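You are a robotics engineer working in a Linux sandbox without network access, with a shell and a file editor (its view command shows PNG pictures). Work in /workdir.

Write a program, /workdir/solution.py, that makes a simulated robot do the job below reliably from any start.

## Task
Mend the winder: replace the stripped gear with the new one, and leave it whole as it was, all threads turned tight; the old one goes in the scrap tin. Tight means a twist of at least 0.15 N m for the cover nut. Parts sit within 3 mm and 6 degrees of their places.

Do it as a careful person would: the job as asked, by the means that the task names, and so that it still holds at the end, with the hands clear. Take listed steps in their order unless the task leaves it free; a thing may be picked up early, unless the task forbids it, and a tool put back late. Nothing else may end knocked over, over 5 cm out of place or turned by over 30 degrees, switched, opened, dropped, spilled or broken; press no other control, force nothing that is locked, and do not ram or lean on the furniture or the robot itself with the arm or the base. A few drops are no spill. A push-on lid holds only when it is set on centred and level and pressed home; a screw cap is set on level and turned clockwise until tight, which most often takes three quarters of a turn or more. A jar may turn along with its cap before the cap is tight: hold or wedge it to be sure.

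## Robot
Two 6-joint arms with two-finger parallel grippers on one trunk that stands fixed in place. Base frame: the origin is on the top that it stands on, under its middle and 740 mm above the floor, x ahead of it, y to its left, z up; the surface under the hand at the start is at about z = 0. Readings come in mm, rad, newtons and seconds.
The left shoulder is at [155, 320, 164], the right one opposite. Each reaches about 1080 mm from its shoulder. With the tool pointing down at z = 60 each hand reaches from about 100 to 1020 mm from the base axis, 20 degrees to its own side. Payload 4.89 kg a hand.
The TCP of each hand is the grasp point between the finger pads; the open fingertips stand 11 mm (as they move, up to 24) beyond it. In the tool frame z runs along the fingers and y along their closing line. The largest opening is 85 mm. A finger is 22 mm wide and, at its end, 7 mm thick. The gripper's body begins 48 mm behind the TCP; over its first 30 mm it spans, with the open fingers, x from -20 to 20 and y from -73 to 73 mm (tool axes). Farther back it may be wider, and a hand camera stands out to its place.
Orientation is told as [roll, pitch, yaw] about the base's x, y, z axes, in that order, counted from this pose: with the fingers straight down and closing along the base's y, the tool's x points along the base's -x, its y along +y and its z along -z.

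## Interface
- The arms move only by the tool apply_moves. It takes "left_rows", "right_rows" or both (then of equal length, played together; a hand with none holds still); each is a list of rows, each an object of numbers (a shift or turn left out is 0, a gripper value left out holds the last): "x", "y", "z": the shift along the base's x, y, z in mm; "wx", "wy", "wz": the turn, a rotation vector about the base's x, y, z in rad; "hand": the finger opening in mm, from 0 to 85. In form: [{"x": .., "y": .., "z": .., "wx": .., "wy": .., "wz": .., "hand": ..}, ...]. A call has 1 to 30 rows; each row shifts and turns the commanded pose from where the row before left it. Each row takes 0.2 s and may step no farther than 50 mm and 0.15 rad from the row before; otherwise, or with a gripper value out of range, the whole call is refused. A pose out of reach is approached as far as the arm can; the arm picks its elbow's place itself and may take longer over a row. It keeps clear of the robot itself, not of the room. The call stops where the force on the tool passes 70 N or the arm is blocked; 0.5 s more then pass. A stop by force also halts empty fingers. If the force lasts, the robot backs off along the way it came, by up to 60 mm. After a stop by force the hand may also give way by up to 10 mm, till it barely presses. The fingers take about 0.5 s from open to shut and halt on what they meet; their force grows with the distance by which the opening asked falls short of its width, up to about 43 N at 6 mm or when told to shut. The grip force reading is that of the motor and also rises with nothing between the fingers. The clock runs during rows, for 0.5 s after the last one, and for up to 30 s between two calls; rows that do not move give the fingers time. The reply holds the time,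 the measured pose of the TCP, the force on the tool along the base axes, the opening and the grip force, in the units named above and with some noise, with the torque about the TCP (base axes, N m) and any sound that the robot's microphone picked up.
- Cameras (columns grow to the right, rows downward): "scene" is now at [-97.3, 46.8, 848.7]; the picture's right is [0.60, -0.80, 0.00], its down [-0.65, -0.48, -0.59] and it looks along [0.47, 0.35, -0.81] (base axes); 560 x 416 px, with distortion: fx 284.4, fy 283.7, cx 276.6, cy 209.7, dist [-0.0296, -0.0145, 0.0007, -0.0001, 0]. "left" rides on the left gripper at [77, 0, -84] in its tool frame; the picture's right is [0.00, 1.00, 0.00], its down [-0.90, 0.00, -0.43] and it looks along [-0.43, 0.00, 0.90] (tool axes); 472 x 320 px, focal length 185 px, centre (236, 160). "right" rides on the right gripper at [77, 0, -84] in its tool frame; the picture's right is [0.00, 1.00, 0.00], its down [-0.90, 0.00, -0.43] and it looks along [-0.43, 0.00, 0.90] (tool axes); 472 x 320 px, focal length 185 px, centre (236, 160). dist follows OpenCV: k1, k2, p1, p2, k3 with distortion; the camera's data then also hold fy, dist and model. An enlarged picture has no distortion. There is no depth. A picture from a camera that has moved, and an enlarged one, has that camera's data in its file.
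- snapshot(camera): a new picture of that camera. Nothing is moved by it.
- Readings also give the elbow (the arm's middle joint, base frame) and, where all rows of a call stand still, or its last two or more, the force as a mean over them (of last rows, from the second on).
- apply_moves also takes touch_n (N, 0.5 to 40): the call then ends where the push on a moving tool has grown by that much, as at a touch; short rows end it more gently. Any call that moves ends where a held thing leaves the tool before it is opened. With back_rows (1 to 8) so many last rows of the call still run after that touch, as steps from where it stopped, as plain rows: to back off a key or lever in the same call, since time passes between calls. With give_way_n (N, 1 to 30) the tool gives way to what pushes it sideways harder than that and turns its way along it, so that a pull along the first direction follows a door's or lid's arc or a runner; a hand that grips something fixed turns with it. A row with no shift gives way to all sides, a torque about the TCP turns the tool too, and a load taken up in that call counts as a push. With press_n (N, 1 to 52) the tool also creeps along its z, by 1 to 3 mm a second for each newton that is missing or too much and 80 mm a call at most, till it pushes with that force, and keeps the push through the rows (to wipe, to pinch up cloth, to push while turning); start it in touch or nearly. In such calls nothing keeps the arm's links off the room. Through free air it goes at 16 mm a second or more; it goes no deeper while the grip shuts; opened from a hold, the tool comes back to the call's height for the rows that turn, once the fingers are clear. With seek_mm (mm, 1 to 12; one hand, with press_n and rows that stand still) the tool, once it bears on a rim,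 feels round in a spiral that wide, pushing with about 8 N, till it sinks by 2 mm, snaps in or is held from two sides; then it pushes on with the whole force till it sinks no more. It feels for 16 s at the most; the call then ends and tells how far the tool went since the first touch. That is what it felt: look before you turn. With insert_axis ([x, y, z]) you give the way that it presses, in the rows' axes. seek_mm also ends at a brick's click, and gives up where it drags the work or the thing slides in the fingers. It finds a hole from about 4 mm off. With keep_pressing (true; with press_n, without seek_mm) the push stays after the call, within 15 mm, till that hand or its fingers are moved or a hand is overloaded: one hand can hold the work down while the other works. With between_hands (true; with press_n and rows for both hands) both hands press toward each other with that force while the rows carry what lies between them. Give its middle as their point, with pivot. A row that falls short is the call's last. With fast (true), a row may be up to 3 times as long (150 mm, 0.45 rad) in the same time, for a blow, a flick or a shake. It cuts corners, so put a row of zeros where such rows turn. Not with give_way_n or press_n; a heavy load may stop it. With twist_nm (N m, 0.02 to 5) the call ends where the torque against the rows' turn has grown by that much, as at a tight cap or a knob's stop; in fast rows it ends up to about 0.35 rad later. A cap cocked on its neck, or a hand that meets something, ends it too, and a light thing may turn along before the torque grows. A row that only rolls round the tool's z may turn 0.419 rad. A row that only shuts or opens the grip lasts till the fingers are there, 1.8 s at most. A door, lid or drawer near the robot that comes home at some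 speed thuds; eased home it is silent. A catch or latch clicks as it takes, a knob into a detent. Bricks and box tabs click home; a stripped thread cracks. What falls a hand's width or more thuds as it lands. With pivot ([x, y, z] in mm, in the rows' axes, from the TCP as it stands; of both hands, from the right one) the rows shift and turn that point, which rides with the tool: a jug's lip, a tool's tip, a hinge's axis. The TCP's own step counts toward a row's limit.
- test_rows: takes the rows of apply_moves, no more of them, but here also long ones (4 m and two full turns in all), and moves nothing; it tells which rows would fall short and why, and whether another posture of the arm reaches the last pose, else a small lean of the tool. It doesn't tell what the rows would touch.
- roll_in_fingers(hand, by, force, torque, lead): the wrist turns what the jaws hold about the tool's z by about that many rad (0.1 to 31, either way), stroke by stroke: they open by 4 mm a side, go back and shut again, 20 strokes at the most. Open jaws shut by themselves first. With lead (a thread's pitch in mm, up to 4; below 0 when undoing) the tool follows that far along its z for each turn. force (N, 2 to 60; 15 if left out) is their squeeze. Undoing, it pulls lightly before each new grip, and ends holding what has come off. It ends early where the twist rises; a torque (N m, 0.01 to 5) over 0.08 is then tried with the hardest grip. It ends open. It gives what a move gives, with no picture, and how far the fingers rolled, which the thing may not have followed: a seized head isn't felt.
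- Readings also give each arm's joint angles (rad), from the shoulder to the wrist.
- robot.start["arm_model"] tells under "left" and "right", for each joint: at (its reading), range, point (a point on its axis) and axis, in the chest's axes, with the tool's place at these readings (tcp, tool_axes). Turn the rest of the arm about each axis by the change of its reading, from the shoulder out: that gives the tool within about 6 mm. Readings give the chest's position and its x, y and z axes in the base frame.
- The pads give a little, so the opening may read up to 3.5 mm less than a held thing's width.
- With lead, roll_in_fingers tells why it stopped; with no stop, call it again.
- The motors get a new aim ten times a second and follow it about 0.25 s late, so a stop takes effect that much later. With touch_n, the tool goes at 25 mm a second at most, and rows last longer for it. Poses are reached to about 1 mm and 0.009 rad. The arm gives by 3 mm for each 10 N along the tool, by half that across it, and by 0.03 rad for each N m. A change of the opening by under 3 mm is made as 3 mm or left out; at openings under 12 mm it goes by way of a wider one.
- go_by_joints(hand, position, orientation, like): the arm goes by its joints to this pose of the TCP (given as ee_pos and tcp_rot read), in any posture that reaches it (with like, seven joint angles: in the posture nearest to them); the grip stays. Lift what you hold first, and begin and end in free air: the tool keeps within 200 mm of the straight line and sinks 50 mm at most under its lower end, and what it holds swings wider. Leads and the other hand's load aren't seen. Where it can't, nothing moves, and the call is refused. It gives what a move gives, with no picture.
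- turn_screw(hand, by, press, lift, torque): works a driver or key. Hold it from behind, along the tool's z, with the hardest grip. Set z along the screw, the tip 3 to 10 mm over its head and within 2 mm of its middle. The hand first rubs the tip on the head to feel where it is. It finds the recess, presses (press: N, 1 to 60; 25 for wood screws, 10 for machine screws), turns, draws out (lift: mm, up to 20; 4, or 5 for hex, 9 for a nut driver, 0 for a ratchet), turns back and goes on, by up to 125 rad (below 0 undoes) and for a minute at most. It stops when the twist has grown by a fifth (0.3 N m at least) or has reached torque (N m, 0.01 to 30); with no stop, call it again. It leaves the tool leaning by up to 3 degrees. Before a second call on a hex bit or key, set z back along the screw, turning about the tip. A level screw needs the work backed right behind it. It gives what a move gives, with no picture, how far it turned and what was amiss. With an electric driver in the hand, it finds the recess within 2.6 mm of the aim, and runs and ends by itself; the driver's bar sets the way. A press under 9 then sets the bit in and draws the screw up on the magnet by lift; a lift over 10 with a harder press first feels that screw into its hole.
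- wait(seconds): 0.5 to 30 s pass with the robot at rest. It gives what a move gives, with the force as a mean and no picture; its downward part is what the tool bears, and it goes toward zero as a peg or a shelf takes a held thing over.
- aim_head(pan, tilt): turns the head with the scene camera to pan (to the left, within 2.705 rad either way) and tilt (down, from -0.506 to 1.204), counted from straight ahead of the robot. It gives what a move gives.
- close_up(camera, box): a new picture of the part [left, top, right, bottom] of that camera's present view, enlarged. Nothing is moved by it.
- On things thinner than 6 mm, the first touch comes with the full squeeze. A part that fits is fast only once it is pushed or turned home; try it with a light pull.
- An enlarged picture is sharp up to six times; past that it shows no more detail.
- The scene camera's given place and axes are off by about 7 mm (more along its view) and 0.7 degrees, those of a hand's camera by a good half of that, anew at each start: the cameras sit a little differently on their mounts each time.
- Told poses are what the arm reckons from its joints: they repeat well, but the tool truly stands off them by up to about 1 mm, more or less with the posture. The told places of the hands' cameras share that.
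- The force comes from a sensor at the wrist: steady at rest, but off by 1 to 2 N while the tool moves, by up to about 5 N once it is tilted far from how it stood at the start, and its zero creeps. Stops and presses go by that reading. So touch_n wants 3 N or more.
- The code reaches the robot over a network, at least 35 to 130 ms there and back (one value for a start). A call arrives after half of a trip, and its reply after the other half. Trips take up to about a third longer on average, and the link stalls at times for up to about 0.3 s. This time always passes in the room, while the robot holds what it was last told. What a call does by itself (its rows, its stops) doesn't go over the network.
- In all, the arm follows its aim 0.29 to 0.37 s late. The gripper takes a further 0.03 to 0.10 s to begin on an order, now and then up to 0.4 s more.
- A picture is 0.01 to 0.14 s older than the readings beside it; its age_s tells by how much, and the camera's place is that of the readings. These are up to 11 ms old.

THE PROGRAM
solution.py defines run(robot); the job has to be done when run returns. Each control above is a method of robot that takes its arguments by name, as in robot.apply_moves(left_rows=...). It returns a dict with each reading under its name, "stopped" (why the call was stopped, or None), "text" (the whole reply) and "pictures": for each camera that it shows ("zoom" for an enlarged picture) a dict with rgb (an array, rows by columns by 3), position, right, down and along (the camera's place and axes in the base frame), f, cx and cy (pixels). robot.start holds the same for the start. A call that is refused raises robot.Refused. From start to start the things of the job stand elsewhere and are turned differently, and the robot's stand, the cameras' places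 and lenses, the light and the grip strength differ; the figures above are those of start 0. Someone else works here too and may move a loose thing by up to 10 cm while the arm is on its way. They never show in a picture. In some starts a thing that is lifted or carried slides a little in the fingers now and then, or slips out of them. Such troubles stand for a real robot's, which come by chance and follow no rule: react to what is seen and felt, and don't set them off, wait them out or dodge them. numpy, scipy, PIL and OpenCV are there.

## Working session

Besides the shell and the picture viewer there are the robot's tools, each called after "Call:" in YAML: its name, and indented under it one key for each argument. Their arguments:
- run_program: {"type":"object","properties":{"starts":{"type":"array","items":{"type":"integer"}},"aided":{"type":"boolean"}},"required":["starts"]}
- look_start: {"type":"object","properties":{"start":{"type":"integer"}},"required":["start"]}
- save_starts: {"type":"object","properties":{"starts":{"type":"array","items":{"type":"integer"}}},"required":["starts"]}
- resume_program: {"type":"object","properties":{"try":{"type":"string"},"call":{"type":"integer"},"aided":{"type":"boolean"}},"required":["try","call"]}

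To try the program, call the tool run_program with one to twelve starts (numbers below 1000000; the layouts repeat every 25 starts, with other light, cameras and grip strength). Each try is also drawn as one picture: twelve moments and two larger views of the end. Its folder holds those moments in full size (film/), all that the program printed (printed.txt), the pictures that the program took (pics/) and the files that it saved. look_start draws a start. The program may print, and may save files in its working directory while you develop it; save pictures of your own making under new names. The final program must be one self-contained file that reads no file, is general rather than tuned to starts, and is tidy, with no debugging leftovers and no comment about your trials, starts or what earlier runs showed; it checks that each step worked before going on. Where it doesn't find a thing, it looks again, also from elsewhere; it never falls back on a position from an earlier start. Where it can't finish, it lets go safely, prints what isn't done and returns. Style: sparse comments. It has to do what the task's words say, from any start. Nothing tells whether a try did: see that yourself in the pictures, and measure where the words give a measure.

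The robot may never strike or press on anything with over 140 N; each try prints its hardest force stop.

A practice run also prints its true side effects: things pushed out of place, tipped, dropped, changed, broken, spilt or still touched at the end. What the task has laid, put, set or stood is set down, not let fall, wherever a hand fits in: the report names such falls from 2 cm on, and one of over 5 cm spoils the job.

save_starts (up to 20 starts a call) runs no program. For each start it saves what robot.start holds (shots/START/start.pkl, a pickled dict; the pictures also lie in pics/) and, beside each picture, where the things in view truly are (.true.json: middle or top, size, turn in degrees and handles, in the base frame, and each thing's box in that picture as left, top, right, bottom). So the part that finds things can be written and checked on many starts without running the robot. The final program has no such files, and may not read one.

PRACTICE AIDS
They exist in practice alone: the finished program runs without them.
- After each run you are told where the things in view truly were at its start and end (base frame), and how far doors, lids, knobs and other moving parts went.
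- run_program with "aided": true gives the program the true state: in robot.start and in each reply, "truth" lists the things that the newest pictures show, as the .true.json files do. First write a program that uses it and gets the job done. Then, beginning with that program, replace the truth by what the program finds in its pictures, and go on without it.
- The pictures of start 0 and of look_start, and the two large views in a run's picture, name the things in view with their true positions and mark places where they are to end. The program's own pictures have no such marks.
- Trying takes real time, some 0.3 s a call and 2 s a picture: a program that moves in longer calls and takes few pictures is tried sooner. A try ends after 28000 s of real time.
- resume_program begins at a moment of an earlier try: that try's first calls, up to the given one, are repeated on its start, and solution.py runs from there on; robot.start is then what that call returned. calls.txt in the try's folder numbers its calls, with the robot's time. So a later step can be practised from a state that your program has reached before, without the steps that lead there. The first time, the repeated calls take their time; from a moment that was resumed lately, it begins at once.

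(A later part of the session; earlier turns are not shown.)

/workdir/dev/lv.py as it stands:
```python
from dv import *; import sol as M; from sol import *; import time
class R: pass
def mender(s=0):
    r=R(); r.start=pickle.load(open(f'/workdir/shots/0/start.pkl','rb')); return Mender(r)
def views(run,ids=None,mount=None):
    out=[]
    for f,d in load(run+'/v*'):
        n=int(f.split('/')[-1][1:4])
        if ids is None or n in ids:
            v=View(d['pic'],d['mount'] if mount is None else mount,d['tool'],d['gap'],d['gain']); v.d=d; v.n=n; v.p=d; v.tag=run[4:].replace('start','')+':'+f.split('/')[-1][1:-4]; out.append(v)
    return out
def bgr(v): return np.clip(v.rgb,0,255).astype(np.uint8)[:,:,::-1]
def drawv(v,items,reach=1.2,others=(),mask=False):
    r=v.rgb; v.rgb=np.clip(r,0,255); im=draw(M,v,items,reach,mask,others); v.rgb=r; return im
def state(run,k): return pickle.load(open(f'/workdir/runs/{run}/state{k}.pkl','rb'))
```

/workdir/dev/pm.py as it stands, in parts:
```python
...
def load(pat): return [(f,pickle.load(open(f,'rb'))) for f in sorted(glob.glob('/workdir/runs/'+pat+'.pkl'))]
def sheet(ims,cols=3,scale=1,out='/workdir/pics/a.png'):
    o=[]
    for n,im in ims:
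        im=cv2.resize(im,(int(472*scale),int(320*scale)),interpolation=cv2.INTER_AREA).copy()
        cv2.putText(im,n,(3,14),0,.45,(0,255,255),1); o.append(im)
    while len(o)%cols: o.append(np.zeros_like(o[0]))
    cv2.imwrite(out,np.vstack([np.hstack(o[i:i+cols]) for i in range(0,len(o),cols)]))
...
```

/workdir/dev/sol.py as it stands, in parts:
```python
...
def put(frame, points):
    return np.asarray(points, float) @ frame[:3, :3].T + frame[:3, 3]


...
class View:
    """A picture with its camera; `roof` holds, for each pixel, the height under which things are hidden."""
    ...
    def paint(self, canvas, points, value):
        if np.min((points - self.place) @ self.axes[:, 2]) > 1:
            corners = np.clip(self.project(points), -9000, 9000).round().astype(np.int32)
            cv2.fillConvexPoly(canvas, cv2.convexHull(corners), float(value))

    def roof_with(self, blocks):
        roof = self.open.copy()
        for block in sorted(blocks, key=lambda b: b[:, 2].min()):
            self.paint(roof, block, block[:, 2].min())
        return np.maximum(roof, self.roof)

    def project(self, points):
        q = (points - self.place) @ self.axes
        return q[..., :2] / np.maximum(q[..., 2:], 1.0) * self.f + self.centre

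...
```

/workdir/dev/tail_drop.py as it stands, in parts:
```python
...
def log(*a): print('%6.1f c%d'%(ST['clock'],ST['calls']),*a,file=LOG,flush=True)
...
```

Call:
run_program:
  starts: [50,51,53,55,56,58,61,62,65,66,68,70]
  aided: true

```text
start 50: the program ran to its end; ended at 301 s after 311 calls; force stops 0; side effects: none; picture: runs/017_start50/film.png
truly, at the start (base frame, mm): crank wheel middle [310.0, 170.0, 46.0], turned -90.0 degrees; spindle pinion middle [310.0, 290.0, 43.0], turned -90.0 degrees; gear middle [363.0, 36.0, 11.0], turned 36.0 degrees; gear cover middle [310.0, 267.0, 55.0], turned -90.0 degrees; cover nut middle [256.0, 250.0, 58.0], turned -90.0 degrees; cover nut middle [364.0, 250.0, 58.0], turned -90.0 degrees; winding core middle [310.0, 290.0, 91.0], turned -90.0 degrees; stripped gear middle [310.0, 250.0, 31.0], turned -90.0 degrees; scrap tin top [346.0, 542.0, 4.0], turned -62.0 degrees; scrap tin middle [346.0, 542.0, 12.0], turned -62.0 degrees; leaflet middle [632.0, 275.0, 133.0], turned -92.0 degrees; practice yarn middle [690.0, 600.0, 44.0], turned -76.0 degrees; ball winder middle [310.0, 235.0, 55.0], turned -90.0 degrees
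truly, at the end (base frame, mm): crank wheel middle [310.0, 170.0, 46.0], turned -85.0 degrees; spindle pinion middle [310.0, 290.0, 43.0], turned -90.0 degrees; gear middle [264.0, 288.0, 58.0], turned 31.0 degrees; gear cover middle [310.0, 268.0, 54.0], turned -90.0 degrees; cover nut middle [179.0, 336.0, 13.0], turned -132.0 degrees; cover nut middle [447.0, 305.0, 10.0], turned 9.0 degrees; winding core middle [41.0, 87.0, 21.0], turned -93.0 degrees; scrap tin top [346.0, 542.0, 4.0], turned -62.0 degrees; ball winder middle [310.0, 235.0, 55.0], turned -90.0 degrees; scrap tin middle [346.0, 542.0, 12.0], turned -62.0 degrees; leaflet middle [632.0, 275.0, 133.0], turned -92.0 degrees; spares box middle [690.0, -320.0, 60.0], turned -93.0 degrees
core 15 [-39. -47.  63.] t 127
nut 29 [137.  55.  10.] t 180
nut 14 [-131.   86.   13.] t 90
snag the left arm did not get where it was sent
new gear 3 [-46.  38.  58.] t 1

start 51: the program ran to its end; ended at 283 s after 232 calls; force stops 0; side effects: none; picture: runs/017_start51/film.png
truly, at the start (base frame, mm): crank wheel middle [310.0, 120.0, 46.0], turned -90.0 degrees; spindle pinion middle [310.0, 240.0, 43.0], turned -90.0 degrees; gear middle [452.0, 129.0, 11.0], turned -147.0 degrees; gear cover middle [310.0, 218.0, 55.0], turned -90.0 degrees; cover nut middle [256.0, 200.0, 58.0], turned -90.0 degrees; cover nut middle [364.0, 200.0, 58.0], turned -90.0 degrees; winding core middle [310.0, 240.0, 91.0], turned -90.0 degrees; stripped gear middle [310.0, 200.0, 31.0], turned -90.0 degrees; scrap tin top [315.0, 507.0, 4.0], turned -118.0 degrees; leaflet middle [639.0, 132.0, 133.0], turned -88.0 degrees; practice yarn middle [690.0, 550.0, 44.0], turned -76.0 degrees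; scrap tin middle [315.0, 507.0, 12.0], turned -118.0 degrees; spares box middle [690.0, 740.0, 60.0], turned -86.0 degrees
truly, at the end (base frame, mm): crank wheel middle [310.0, 120.0, 46.0], turned -90.0 degrees; spindle pinion middle [310.0, 240.0, 43.0], turned -90.0 degrees; gear middle [256.0, 244.0, 29.0], turned -150.0 degrees; gear cover middle [311.0, 163.0, 55.0], turned -89.0 degrees; cover nut middle [200.0, 115.0, 13.0], turned -117.0 degrees; cover nut middle [397.0, 207.0, 10.0], turned 97.0 degrees; winding core middle [337.0, 280.0, 57.0], turned -87.0 degrees; stripped gear middle [310.0, 200.0, 31.0], turned -90.0 degrees; scrap tin top [315.0, 507.0, 4.0], turned -118.0 degrees; ball winder middle [310.0, 185.0, 55.0], turned -90.0 degrees; scrap tin middle [315.0, 507.0, 12.0], turned -118.0 degrees; leaflet middle [639.0, 132.0, 133.0], turned -88.0 degrees; spares box middle [690.0, -370.0, 60.0], turned -93.0 degrees
core 90 [27. 80. 57.] t 0
nut 38 [86.  7. 10.] t 0
nut 8 [-110.  -85.   13.] t 90
cover 30 [  1. -37.  55.] t 21
new gear 3 [-54.  44.  29.] t 0

start 53: the program ran to its end; ended at 263 s after 225 calls; force stops 0; side effects: none; picture: runs/017_start53/film.png
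truly, at the start (base frame, mm): crank wheel middle [310.0, 120.0, 46.0], turned -90.0 degrees; gear middle [172.0, 91.0, 11.0], turned 41.0 degrees; gear cover middle [310.0, 217.0, 55.0], turned -90.0 degrees; cover nut middle [256.0, 200.0, 58.0], turned -90.0 degrees; cover nut middle [364.0, 200.0, 58.0], turned -90.0 degrees; winding core middle [310.0, 240.0, 91.0], turned -90.0 degrees; scrap tin top [411.0, 450.0, 4.0], turned -61.0 degrees; leaflet middle [626.0, 176.0, 133.0], turned -89.0 degrees; practice yarn middle [690.0, 550.0, 44.0], turned -76.0 degrees; spares box middle [690.0, 740.0, 60.0], turned -86.0 degrees; scrap tin middle [411.0, 450.0, 12.0], turned -61.0 degrees; ball winder middle [310.0, 185.0, 55.0], turned -90.0 degrees
truly, at the end (base frame, mm): crank wheel middle [310.0, 120.0, 46.0], turned -90.0 degrees; spindle pinion middle [310.0, 240.0, 43.0], turned -90.0 degrees; gear middle [268.0, 244.0, 58.0], turned 50.0 degrees; gear cover middle [310.0, 218.0, 54.0], turned -90.0 degrees; cover nut middle [273.0, 197.0, 58.0], turned 106.0 degrees; cover nut middle [406.0, 233.0, 10.0], turned -88.0 degrees; winding core middle [202.0, 142.0, 21.0], turned -124.0 degrees; scrap tin top [411.0, 450.0, 4.0], turned -61.0 degrees; scrap tin middle [411.0, 450.0, 12.0], turned -61.0 degrees; ball winder middle [310.0, 185.0, 55.0], turned -90.0 degrees; leaflet middle [626.0, 176.0, 133.0], turned -89.0 degrees; spares box middle [690.0, -370.0, 60.0], turned -93.0 degrees
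core 96 [-108.  -58.   21.] t 100
nut 27 [95. 33. 10.] t 180
nut 37 [-35.  -5.  58.] t 1
snag the fingers met something over the cover
new gear 3 [-42.  44.  58.] t 1

start 55: the program ran to its end; ended at 281 s after 297 calls; force stops 0; side effects: none; picture: runs/017_start55/film.png
truly, at the start (base frame, mm): crank wheel middle [310.0, 70.0, 46.0], turned -90.0 degrees; gear middle [181.0, -79.0, 11.0], turned 135.0 degrees; gear cover middle [310.0, 167.0, 55.0], turned -90.0 degrees; cover nut middle [256.0, 150.0, 58.0], turned -90.0 degrees; cover nut middle [364.0, 150.0, 58.0], turned -90.0 degrees; winding core middle [310.0, 190.0, 91.0], turned -90.0 degrees; stripped gear middle [310.0, 150.0, 31.0], turned -90.0 degrees; scrap tin top [365.0, 361.0, 4.0], turned -83.0 degrees; ball winder middle [310.0, 135.0, 55.0], turned -90.0 degrees; practice yarn middle [690.0, 500.0, 44.0], turned -76.0 degrees; spares box middle [690.0, 690.0, 60.0], turned -86.0 degrees; leaflet middle [634.0, 183.0, 133.0], turned -88.0 degrees; scrap tin middle [365.0, 361.0, 12.0], turned -83.0 degrees
truly, at the end (base frame, mm): crank wheel middle [310.0, 70.0, 46.0], turned -90.0 degrees; spindle pinion middle [310.0, 190.0, 43.0], turned -90.0 degrees; gear middle [275.0, 78.0, 46.0], turned 173.0 degrees; gear cover middle [310.0, 120.0, 56.0], turned -90.0 degrees; cover nut middle [138.0, 171.0, 10.0], turned 46.0 degrees; winding core middle [283.0, 438.0, 21.0], turned 7.0 degrees; stripped gear middle [310.0, 150.0, 31.0], turned -90.0 degrees; scrap tin top [365.0, 361.0, 4.0], turned -83.0 degrees; ball winder middle [310.0, 135.0, 55.0], turned -90.0 degrees; scrap tin middle [365.0, 361.0, 12.0], turned -83.0 degrees; leaflet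 middle [634.0, 183.0, 133.0], turned -88.0 degrees; spares box middle [690.0, -420.0, 60.0], turned -93.0 degrees
core 43 [-27. 288.  21.] t 100
nut 35 [187. 267.  13.] t 90
nut 23 [-173.   22.   10.] t 180
cover 19 [ -0. -28.  56.] t 24
new gear 3 [-35. -71.  46.] t 14

start 56: the program ran to its end; ended at 211 s after 144 calls; force stops 0; side effects: winder nut is still touched; picture: runs/017_start56/film.png
truly, at the start (base frame, mm): crank wheel middle [310.0, 120.0, 46.0], turned -90.0 degrees; spindle pinion middle [310.0, 240.0, 43.0], turned -90.0 degrees; gear middle [117.0, 106.0, 11.0], turned 65.0 degrees; gear cover middle [310.0, 217.0, 55.0], turned -90.0 degrees; cover nut middle [256.0, 200.0, 58.0], turned -90.0 degrees; cover nut middle [364.0, 200.0, 58.0], turned -90.0 degrees; winding core middle [310.0, 240.0, 91.0], turned -90.0 degrees; stripped gear middle [310.0, 200.0, 31.0], turned -90.0 degrees; leaflet middle [606.0, 177.0, 133.0], turned -82.0 degrees; ball winder middle [310.0, 185.0, 55.0], turned -90.0 degrees; practice yarn middle [690.0, 550.0, 44.0], turned -76.0 degrees; spares box middle [690.0, 740.0, 60.0], turned -86.0 degrees; scrap tin middle [255.0, 501.0, 12.0], turned -85.0 degrees
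truly, at the end (base frame, mm): crank wheel middle [310.0, 120.0, 46.0], turned -90.0 degrees; gear middle [117.0, 106.0, 11.0], turned 65.0 degrees; gear cover middle [310.0, 218.0, 54.0], turned -90.0 degrees; cover nut middle [256.0, 201.0, 78.0], turned 110.0 degrees; cover nut middle [488.0, 214.0, 10.0], turned 103.0 degrees; stripped gear middle [310.0, 200.0, 31.0], turned -90.0 degrees; scrap tin top [255.0, 501.0, 4.0], turned -85.0 degrees; ball winder middle [310.0, 185.0, 55.0], turned -90.0 degrees; scrap tin middle [255.0, 501.0, 12.0], turned -85.0 degrees; leaflet middle [606.0, 177.0, 133.0], turned -82.0 degrees; spares box middle [690.0, -370.0, 60.0], turned -93.0 degrees
core 104 [ 54. 223.  21.] t 101
nut 37 [177.  14.  10.] t 180
self.side + "_rows": chunk}, **options), chunk, free):
                   ~~~~~~~~~~~~~~~~~~~~~~^^^^^^^^^^^^^^^^^^^^^^^^^^^^^^^^^^^^^^^^^^^
  File "solution.py", line 1203, in g
    r=f(**kw); ST['calls']+=1; ST['clock']=r.get('clock',ST['clock'])
           ~~~~~~~~~~~~^^
Refused: row 2 steps farther than a row can; nothing moved

start 58: the program ran to its end; ended at 146 s after 143 calls; force stops 0; side effects: none; picture: runs/017_start58/film.png
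truly, at the start (base frame, mm): crank wheel middle [310.0, 170.0, 46.0], turned -90.0 degrees; spindle pinion middle [310.0, 290.0, 43.0], turned -90.0 degrees; gear middle [277.0, 18.0, 11.0], turned -109.0 degrees; gear cover middle [310.0, 267.0, 55.0], turned -90.0 degrees; cover nut middle [256.0, 250.0, 58.0], turned -90.0 degrees; cover nut middle [364.0, 250.0, 58.0], turned -90.0 degrees; winding core middle [310.0, 290.0, 91.0], turned -90.0 degrees; stripped gear middle [310.0, 250.0, 31.0], turned -90.0 degrees; ball winder middle [310.0, 235.0, 55.0], turned -90.0 degrees; practice yarn middle [690.0, 600.0, 44.0], turned -76.0 degrees; leaflet middle [575.0, 261.0, 133.0], turned -70.0 degrees; scrap tin middle [274.0, 520.0, 12.0], turned -80.0 degrees; spares box middle [690.0, 790.0, 60.0], turned -86.0 degrees
truly, at the end (base frame, mm): crank wheel middle [309.0, 170.0, 46.0], turned -90.0 degrees; spindle pinion middle [309.0, 290.0, 43.0], turned -90.0 degrees; gear middle [343.0, 284.0, 59.0], turned -110.0 degrees; gear cover middle [309.0, 268.0, 55.0], turned -90.0 degrees; cover nut middle [255.0, 250.0, 58.0], turned -90.0 degrees; cover nut middle [363.0, 250.0, 58.0], turned -90.0 degrees; winding core middle [214.0, 301.0, 38.0], turned 168.0 degrees; scrap tin top [274.0, 520.0, 4.0], turned -80.0 degrees; scrap tin middle [274.0, 520.0, 12.0], turned -80.0 degrees; ball winder middle [309.0, 236.0, 55.0], turned -90.0 degrees; leaflet middle [575.0, 261.0, 133.0], turned -70.0 degrees; spares box middle [690.0, -320.0, 60.0], turned -93.0 degrees; practice yarn middle [690.0, 600.0, 44.0], turned -76.0 degrees
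core 69 [17. 24. 69.] t 101
snag the fingers met something over the nut
snag the fingers met something over the nut
snag the cover is stuck
new gear 3 [34. 34. 59.] t 0

start 61: the program ran to its end; ended at 287 s after 233 calls; force stops 0; side effects: none; picture: runs/017_start61/film.png
truly, at the start (base frame, mm): crank wheel middle [310.0, 170.0, 46.0], turned -90.0 degrees; gear middle [319.0, 34.0, 11.0], turned 54.0 degrees; gear cover middle [310.0, 267.0, 55.0], turned -90.0 degrees; cover nut middle [256.0, 250.0, 58.0], turned -90.0 degrees; cover nut middle [364.0, 250.0, 58.0], turned -90.0 degrees; winding core middle [310.0, 290.0, 91.0], turned -90.0 degrees; stripped gear middle [310.0, 250.0, 31.0], turned -90.0 degrees; scrap tin top [389.0, 516.0, 4.0], turned -88.0 degrees; leaflet middle [585.0, 102.0, 133.0], turned -74.0 degrees; scrap tin middle [389.0, 516.0, 12.0], turned -88.0 degrees; ball winder middle [310.0, 235.0, 55.0], turned -90.0 degrees
truly, at the end (base frame, mm): crank wheel middle [310.0, 170.0, 46.0], turned -90.0 degrees; spindle pinion middle [310.0, 290.0, 43.0], turned -90.0 degrees; gear middle [267.0, 192.0, 49.0], turned 55.0 degrees; gear cover middle [297.0, 219.0, 56.0], turned -89.0 degrees; cover nut middle [228.0, 151.0, 13.0], turned -89.0 degrees; cover nut middle [405.0, 309.0, 13.0], turned -163.0 degrees; winding core middle [461.0, 428.0, 21.0], turned -120.0 degrees; stripped gear middle [310.0, 250.0, 31.0], turned -90.0 degrees; scrap tin top [389.0, 516.0, 4.0], turned -88.0 degrees; ball winder middle [310.0, 236.0, 55.0], turned -90.0 degrees; scrap tin middle [389.0, 516.0, 12.0], turned -88.0 degrees; leaflet middle [585.0, 102.0, 133.0], turned -74.0 degrees; spares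 box middle [690.0, -320.0, 60.0], turned -93.0 degrees
core 96 [151. 178.  21.] t 100
nut 28 [95. 58. 13.] t 90
nut 26 [ -82. -100.   13.] t 90
cover 74 [-13. -31.  56.] t 23
new gear 3 [-43. -59.  49.] t 23

start 62: the program ran to its end; ended at 316 s after 405 calls; force stops 0; side effects: none; picture: runs/017_start62/film.png
truly, at the start (base frame, mm): crank wheel middle [260.0, 170.0, 46.0], turned -90.0 degrees; gear middle [359.0, 36.0, 11.0], turned -49.0 degrees; gear cover middle [260.0, 267.0, 55.0], turned -90.0 degrees; cover nut middle [206.0, 250.0, 58.0], turned -90.0 degrees; cover nut middle [314.0, 250.0, 58.0], turned -90.0 degrees; winding core middle [260.0, 290.0, 91.0], turned -90.0 degrees; scrap tin top [263.0, 483.0, 4.0], turned -98.0 degrees; leaflet middle [564.0, 282.0, 133.0], turned -92.0 degrees; scrap tin middle [263.0, 483.0, 12.0], turned -98.0 degrees; practice yarn middle [640.0, 600.0, 44.0], turned -76.0 degrees; spares box middle [640.0, -320.0, 60.0], turned -93.0 degrees
truly, at the end (base frame, mm): crank wheel middle [260.0, 170.0, 46.0], turned -90.0 degrees; spindle pinion middle [260.0, 290.0, 43.0], turned -90.0 degrees; gear middle [253.0, 247.0, 78.0], turned -53.0 degrees; gear cover middle [260.0, 268.0, 54.0], turned -90.0 degrees; cover nut middle [227.0, 247.0, 58.0], turned 5.0 degrees; cover nut middle [354.0, 351.0, 12.0], turned 10.0 degrees; winding core middle [157.0, 360.0, 21.0], turned 161.0 degrees; scrap tin top [263.0, 483.0, 4.0], turned -98.0 degrees; ball winder middle [260.0, 236.0, 55.0], turned -90.0 degrees; scrap tin middle [263.0, 483.0, 12.0], turned -98.0 degrees; leaflet middle [564.0, 282.0, 133.0], turned -92.0 degrees; spares box middle [640.0, -320.0, 60.0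], turned -93.0 degrees
core 39 [-104.  109.   21.] t 101
nut 15 [ 92. 101.  12.] t 53
nut 23 [-33.  -4.  58.] t 1
snag the fingers met something over the cover
new gear 3 [-8. -4. 78.] t 5

start 65: the program ran to its end; ended at 202 s after 148 calls; force stops 0; side effects: winder nut is still touched; picture: runs/017_start65/film.png
truly, at the start (base frame, mm): crank wheel middle [310.0, 120.0, 46.0], turned -90.0 degrees; spindle pinion middle [310.0, 240.0, 43.0], turned -90.0 degrees; gear middle [429.0, 72.0, 11.0], turned -74.0 degrees; gear cover middle [310.0, 218.0, 55.0], turned -90.0 degrees; cover nut middle [256.0, 200.0, 58.0], turned -90.0 degrees; cover nut middle [364.0, 200.0, 58.0], turned -90.0 degrees; winding core middle [310.0, 240.0, 91.0], turned -90.0 degrees; stripped gear middle [310.0, 200.0, 31.0], turned -90.0 degrees; scrap tin top [293.0, 491.0, 4.0], turned -54.0 degrees; ball winder middle [310.0, 185.0, 55.0], turned -90.0 degrees; scrap tin middle [293.0, 491.0, 12.0], turned -54.0 degrees; leaflet middle [581.0, 263.0, 133.0], turned -90.0 degrees; practice yarn middle [690.0, 550.0, 44.0], turned -76.0 degrees
truly, at the end (base frame, mm): crank wheel middle [310.0, 120.0, 46.0], turned -90.0 degrees; gear middle [429.0, 72.0, 11.0], turned -74.0 degrees; gear cover middle [310.0, 218.0, 54.0], turned -90.0 degrees; cover nut middle [256.0, 199.0, 77.0], turned 104.0 degrees; cover nut middle [366.0, 236.0, 60.0], turned 178.0 degrees; winding core middle [134.0, 212.0, 21.0], turned 170.0 degrees; stripped gear middle [310.0, 200.0, 31.0], turned -90.0 degrees; scrap tin top [293.0, 491.0, 4.0], turned -54.0 degrees; ball winder middle [310.0, 185.0, 55.0], turned -90.0 degrees; scrap tin middle [293.0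, 491.0, 12.0], turned -54.0 degrees; leaflet middle [581.0, 263.0, 133.0], turned -90.0 degrees; spares box middle [690.0, -370.0, 60.0], turned -93.0 degrees
core 105 [-176.   13.   21.] t 101
nut 25 [57. 36. 61.] t 90
self.side + "_rows": chunk}, **options), chunk, free):
                   ~~~~~~~~~~~~~~~~~~~~~~^^^^^^^^^^^^^^^^^^^^^^^^^^^^^^^^^^^^^^^^^^^
  File "solution.py", line 1203, in g
    r=f(**kw); ST['calls']+=1; ST['clock']=r.get('clock',ST['clock'])
           ~~~~~~~~~~~~^^
Refused: row 2 steps farther than a row can; nothing moved

start 66: the program ran to its end; ended at 284 s after 237 calls; force stops 0; side effects: winder nut on the floor; picture: runs/017_start66/film.png
truly, at the start (base frame, mm): crank wheel middle [310.0, 120.0, 46.0], turned -90.0 degrees; spindle pinion middle [310.0, 240.0, 43.0], turned -90.0 degrees; gear middle [209.0, -7.0, 11.0], turned -34.0 degrees; gear cover middle [310.0, 218.0, 55.0], turned -90.0 degrees; cover nut middle [256.0, 200.0, 58.0], turned -90.0 degrees; cover nut middle [364.0, 200.0, 58.0], turned -90.0 degrees; winding core middle [310.0, 240.0, 91.0], turned -90.0 degrees; stripped gear middle [310.0, 200.0, 31.0], turned -90.0 degrees; scrap tin top [423.0, 439.0, 4.0], turned -60.0 degrees; leaflet middle [611.0, 93.0, 133.0], turned -83.0 degrees; ball winder middle [310.0, 185.0, 55.0], turned -90.0 degrees; scrap tin middle [423.0, 439.0, 12.0], turned -60.0 degrees; practice yarn middle [690.0, 550.0, 44.0], turned -76.0 degrees
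truly, at the end (base frame, mm): crank wheel middle [310.0, 120.0, 46.0], turned -90.0 degrees; spindle pinion middle [310.0, 240.0, 43.0], turned -89.0 degrees; gear middle [276.0, 127.0, 47.0], turned -15.0 degrees; gear cover middle [312.0, 163.0, 55.0], turned -90.0 degrees; cover nut middle [-334.0, 38.0, -730.0], turned -86.0 degrees; cover nut middle [460.0, 195.0, 10.0], turned 79.0 degrees; winding core middle [452.0, 229.0, 21.0], turned -95.0 degrees; stripped gear middle [310.0, 200.0, 31.0], turned -90.0 degrees; ball winder middle [310.0, 185.0, 55.0], turned -90.0 degrees; scrap tin middle [423.0, 439.0, 12.0], turned -60.0 degrees; leaflet middle [612.0, 93.0, 133.0], turned -83.0 degrees; spares box middle [690.0, -370.0, 60.0], turned -93.0 degrees
core 41 [-36.  25.  95.] t 23
nut 38 [150.  -0.  10.] t 180
nut 10 [-645. -162. -730.] t 180
cover 28 [  2. -37.  55.] t 21
new gear 3 [-34. -73.  47.] t 17

start 68: the program ran to its end; ended at 299 s after 312 calls; force stops 0; side effects: none; picture: runs/017_start68/film.png
truly, at the start (base frame, mm): crank wheel middle [310.0, 120.0, 46.0], turned -90.0 degrees; spindle pinion middle [310.0, 240.0, 43.0], turned -90.0 degrees; gear middle [191.0, -56.0, 11.0], turned -155.0 degrees; gear cover middle [310.0, 217.0, 55.0], turned -90.0 degrees; cover nut middle [256.0, 200.0, 58.0], turned -90.0 degrees; cover nut middle [364.0, 200.0, 58.0], turned -90.0 degrees; winding core middle [310.0, 240.0, 91.0], turned -90.0 degrees; stripped gear middle [310.0, 200.0, 31.0], turned -90.0 degrees; scrap tin top [429.0, 433.0, 4.0], turned -65.0 degrees; ball winder middle [310.0, 185.0, 55.0], turned -90.0 degrees; leaflet middle [666.0, 156.0, 133.0], turned -91.0 degrees; practice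 yarn middle [690.0, 550.0, 44.0], turned -76.0 degrees; scrap tin middle [429.0, 433.0, 12.0], turned -65.0 degrees; spares box middle [690.0, 740.0, 60.0], turned -86.0 degrees
truly, at the end (base frame, mm): crank wheel middle [310.0, 120.0, 46.0], turned -90.0 degrees; spindle pinion middle [310.0, 241.0, 43.0], turned -89.0 degrees; gear middle [232.0, 334.0, 15.0], turned 147.0 degrees; gear cover middle [316.0, 166.0, 55.0], turned -90.0 degrees; cover nut middle [172.0, 218.0, 12.0], turned 83.0 degrees; cover nut middle [498.0, 237.0, 13.0], turned 67.0 degrees; winding core middle [414.0, 259.0, 39.0], turned -92.0 degrees; stripped gear middle [310.0, 200.0, 31.0], turned -90.0 degrees; scrap tin top [429.0, 433.0, 4.0], turned -65.0 degrees; scrap tin middle [429.0, 433.0, 12.0], turned -65.0 degrees; ball winder middle [310.0, 186.0, 55.0], turned -90.0 degrees; spares box middle [690.0, -370.0, 60.0], turned -93.0 degrees
core 103 [104.  59.  39.] t 0
nut 8 [187.  37.  13.] t 90
nut 28 [-139.   16.   12.] t 47
cover 33 [  5. -25.  57.] t 26
new gear 3 [-80. 132.  15.] t 139

start 70: the program ran to its end; ended at 216 s after 145 calls; force stops 0; side effects: winder nut is still touched; picture: runs/017_start70/film.png
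truly, at the start (base frame, mm): crank wheel middle [310.0, 120.0, 46.0], turned -90.0 degrees; spindle pinion middle [310.0, 240.0, 43.0], turned -90.0 degrees; gear middle [253.0, -64.0, 11.0], turned 119.0 degrees; gear cover middle [310.0, 218.0, 55.0], turned -90.0 degrees; cover nut middle [256.0, 200.0, 58.0], turned -90.0 degrees; cover nut middle [364.0, 200.0, 58.0], turned -90.0 degrees; winding core middle [310.0, 240.0, 91.0], turned -90.0 degrees; stripped gear middle [310.0, 200.0, 31.0], turned -90.0 degrees; scrap tin top [400.0, 496.0, 4.0], turned -75.0 degrees; scrap tin middle [400.0, 496.0, 12.0], turned -75.0 degrees; ball winder middle [310.0, 185.0, 55.0], turned -90.0 degrees; leaflet middle [630.0, 224.0, 133.0], turned -98.0 degrees
truly, at the end (base frame, mm): crank wheel middle [310.0, 120.0, 46.0], turned -89.0 degrees; gear middle [253.0, -64.0, 11.0], turned 119.0 degrees; gear cover middle [310.0, 218.0, 54.0], turned -90.0 degrees; cover nut middle [256.0, 201.0, 77.0], turned 108.0 degrees; cover nut middle [519.0, 210.0, 13.0], turned -30.0 degrees; winding core middle [227.0, 148.0, 32.0], turned 138.0 degrees; stripped gear middle [310.0, 200.0, 31.0], turned -90.0 degrees; ball winder middle [310.0, 186.0, 55.0], turned -90.0 degrees; scrap tin middle [400.0, 496.0, 12.0], turned -75.0 degrees; leaflet middle [630.0, 224.0, 133.0], turned -98.0 degrees; spares box middle [690.0, -370.0, 60.0], turned -93.0 degrees
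core 20 [-83. -50.  33.] t 126
nut 39 [208.  10.  13.] t 90
self.side + "_rows": chunk}, **options), chunk, free):
                   ~~~~~~~~~~~~~~~~~~~~~~^^^^^^^^^^^^^^^^^^^^^^^^^^^^^^^^^^^^^^^^^^^
  File "solution.py", line 1203, in g
    r=f(**kw); ST['calls']+=1; ST['clock']=r.get('clock',ST['clock'])
           ~~~~~~~~~~~~^^
Refused: row 2 steps farther than a row can; nothing moved
```

```bash
cd /workdir/dev; cat >> lv.py <<'E'
def drops(part=None,run='01[7]'):
    out=[]
    for f in sorted(glob.glob(f'/workdir/runs/{run}_*/drop*.pkl')):
        d=pickle.load(open(f,'rb'))
        if part is None or d['part'] in part:
            d['tag']=f.split('start')[1].replace('/drop',':')[:-4]
            d['wide']=[View(p['wide'],d['mount'],p['tool'],p['gap'],d['gain']) for p in d['pics']]
            d['zoom']=[View(p['zoom'],d['mount'],p['tool'],p['gap'],d['gain']) for p in d['pics']]
            out.append(d)
    return out
E
python3 - <<'E'
from lv import *
ds=drops((5,6)); print(len(ds),[len(d['zoom']) for d in ds])
ims=[]
for d in ds:
    for v in d['zoom'][:2]:
        im=bgr(v); u=v.project(np.array(d['true']['centre'],float)); r=int(22*v.f[0]/np.linalg.norm(v.place-d['true']['centre']))
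        im=cv2.getRectSubPix(np.ascontiguousarray(im),(int(2*r*1.475),2*r),tuple(map(float,u)))
        ims.append((d['tag']+' t%d'%d['true']['tilt'],(255*(im/255.)**.6).astype(np.uint8)))
sheet(ims,8,.5)
E
```

```text
19 [4, 3, 4, 4, 4, 4, 4, 4, 4, 4, 4, 4, 4, 4, 4, 4, 4, 4, 4]
```

View /workdir/pics/a.png

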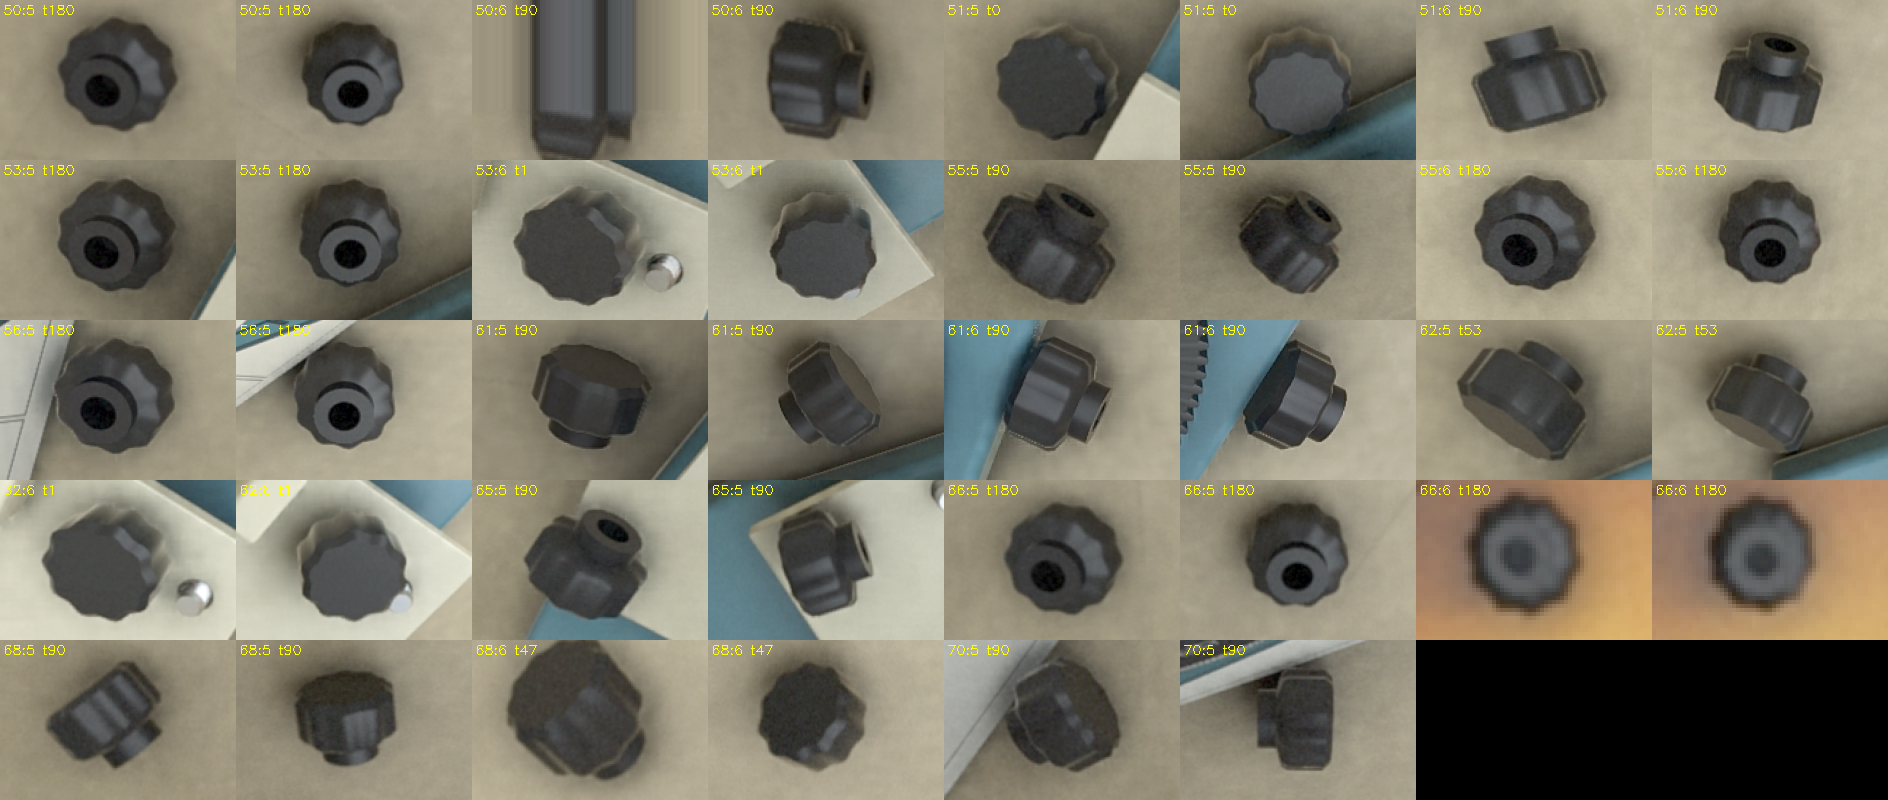

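```bash
cd /workdir/dev; python3 - <<'E'
from lv import *
ds=drops((7,))+drops((4,))+drops((3,))
ims=[]
for d in ds:
    for v in d['zoom'][1:2]:
        ims.append((d['tag']+' t%d'%d['true']['tilt'],bgr(v)))
sheet(ims,7,.57)
E
```

```text
(no output)
```

View /workdir/pics/a.png

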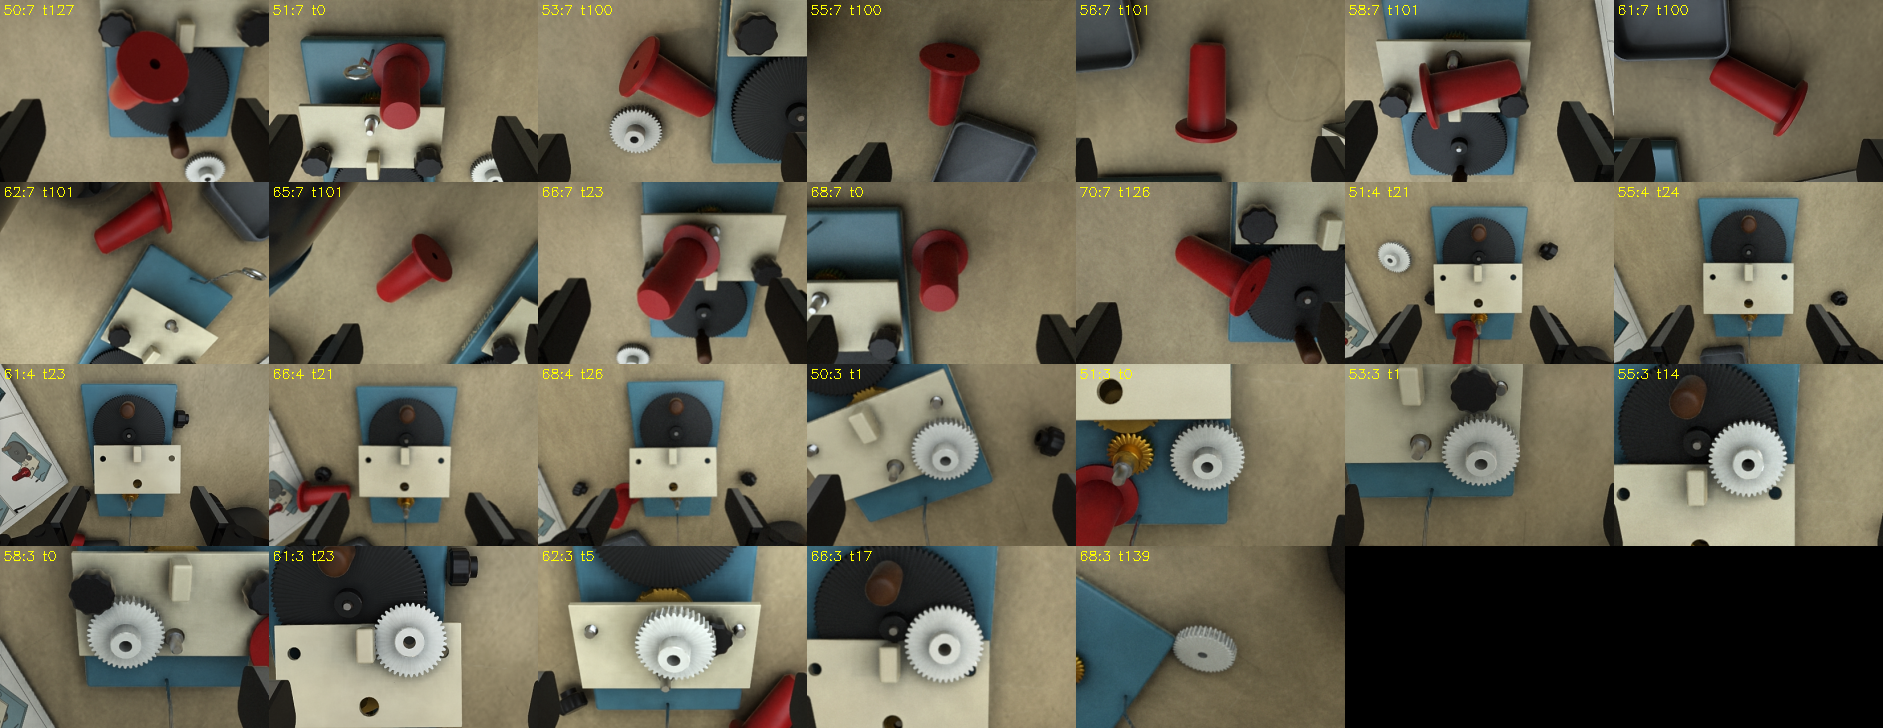

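```bash
cd /workdir/dev; cat > t15.py <<'E'
from lv import *
import collections
m=mender(); S=collections.defaultdict(list)
for run in sorted(glob.glob('/workdir/runs/016_*')):
    for v in views(run.split('/')[-1],range(2,60,2)):
        fr=v.d['frames']; 
        if fr[0] is None or v.n<8: continue
        blocks={i:[put(f,b) for b in m.parts[i].form.blocks] for i,f in enumerate(fr) if f is not None}
        lg=np.log(v.soft+6); F=np.dstack([lg.mean(2),lg[...,0]-lg[...,1],lg[...,2]-lg[...,1]])
        for i,bs in blocks.items():
            for k,b in enumerate(bs[:2]):
                c=v.open.copy(); v.paint(c,b,1); oth=[o for j,os in blocks.items() for kk,o in enumerate(os) if j!=i or (i==0 and kk>k)]
                mask=cv2.erode(((c>0)&(cv2.dilate(v.roof_with(oth),np.ones((5,5)))<b[:,2].min()-.5)).astype(np.uint8),np.ones((7,7)))>0
                if mask.sum()>100: S[(m.parts[i].name,k if i==0 else 0)].append(F[mask][np.random.choice(mask.sum(),100)])
        t=cv2.erode(((v.roof_with([b for bs in blocks.values() for b in bs])<-9)).astype(np.uint8),np.ones((9,9)))>0
        if v.d['part'] in(3,5,6) and t.sum()>100: S[('table',0)].append(F[t][np.random.choice(t.sum(),100)])
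S={k:np.vstack(x) for k,x in S.items()}; pickle.dump(S,open('/workdir/pics/cols.pkl','wb'))
for k,x in S.items(): print(k,len(x),*[np.percentile(x[:,j],[2,10,50,90,98]) for j in range(3)])
im=np.full((600,1800,3),255,np.uint8); cols=[(255,0,0),(0,160,0),(0,0,255),(200,200,0),(200,0,200),(0,200,200),(0,0,0),(128,128,128),(0,128,255)]
for n,((k,x),c) in enumerate(zip(S.items(),cols)):
    x=x[np.random.choice(len(x),3000)]; cv2.putText(im,str(k),(5,15+15*n),0,.5,c,1)
    for p,(i,j,si,sj,oi,oj) in enumerate(((1,2,250,300,.9,1.4),(2,0,300,190,1.4,-2.6),(1,0,250,190,.9,-2.6))):
        for q in x: cv2.circle(im,(int(p*600+np.clip((q[i]+oi)*si,0,599)),int(599-(q[j]+oj)*sj)),1,c,-1)
cv2.imwrite('/workdir/pics/a.png',im)
E
python3 t15.py
```

```text
('winder', 0) 21800 [3.4  3.71 4.27 4.67 4.96] [-0.54 -0.51 -0.44 -0.29  0.01] [-0.16  0.03  0.11  0.14  0.16]
('winder', 1) 15300 [3.39 3.52 3.78 4.18 5.16] [-0.1  -0.07 -0.05 -0.02  0.01] [-0.15 -0.02  0.01  0.04  0.06]
('cover', 0) 26200 [4.06 4.64 4.95 5.2  5.31] [-0.01  0.01  0.02  0.04  0.08] [-0.27 -0.22 -0.18 -0.13 -0.1 ]
('nut', 0) 17900 [3.04 3.16 3.61 4.36 4.83] [-0.07 -0.05  0.02  0.09  0.13] [-0.3  -0.23 -0.06  0.03  0.05]
('core', 0) 13500 [3.08 3.34 3.82 4.39 4.63] [0.1  0.74 1.12 1.35 1.52] [-0.27 -0.21 -0.06  0.03  0.05]
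('stripped gear', 0) 17200 [2.84 3.41 4.15 4.55 5.18] [0.01 0.2  0.24 0.29 0.35] [-1.2  -1.09 -0.92 -0.71 -0.15]
('table', 0) 11900 [4.04 4.34 4.66 4.89 4.98] [0.05 0.06 0.08 0.11 0.12] [-0.32 -0.3  -0.26 -0.22 -0.21]
('scrap tin', 0) 8100 [3.08 3.32 3.92 4.32 4.47] [-0.1  -0.08 -0.05  0.02  0.07] [-0.21 -0.11  0.01  0.06  0.08]
('new gear', 0) 13800 [3.79 4.34 4.98 5.28 5.42] [-0.05 -0.04 -0.03 -0.01  0.03] [-0.14 -0.08 -0.05 -0.03 -0.01]
```

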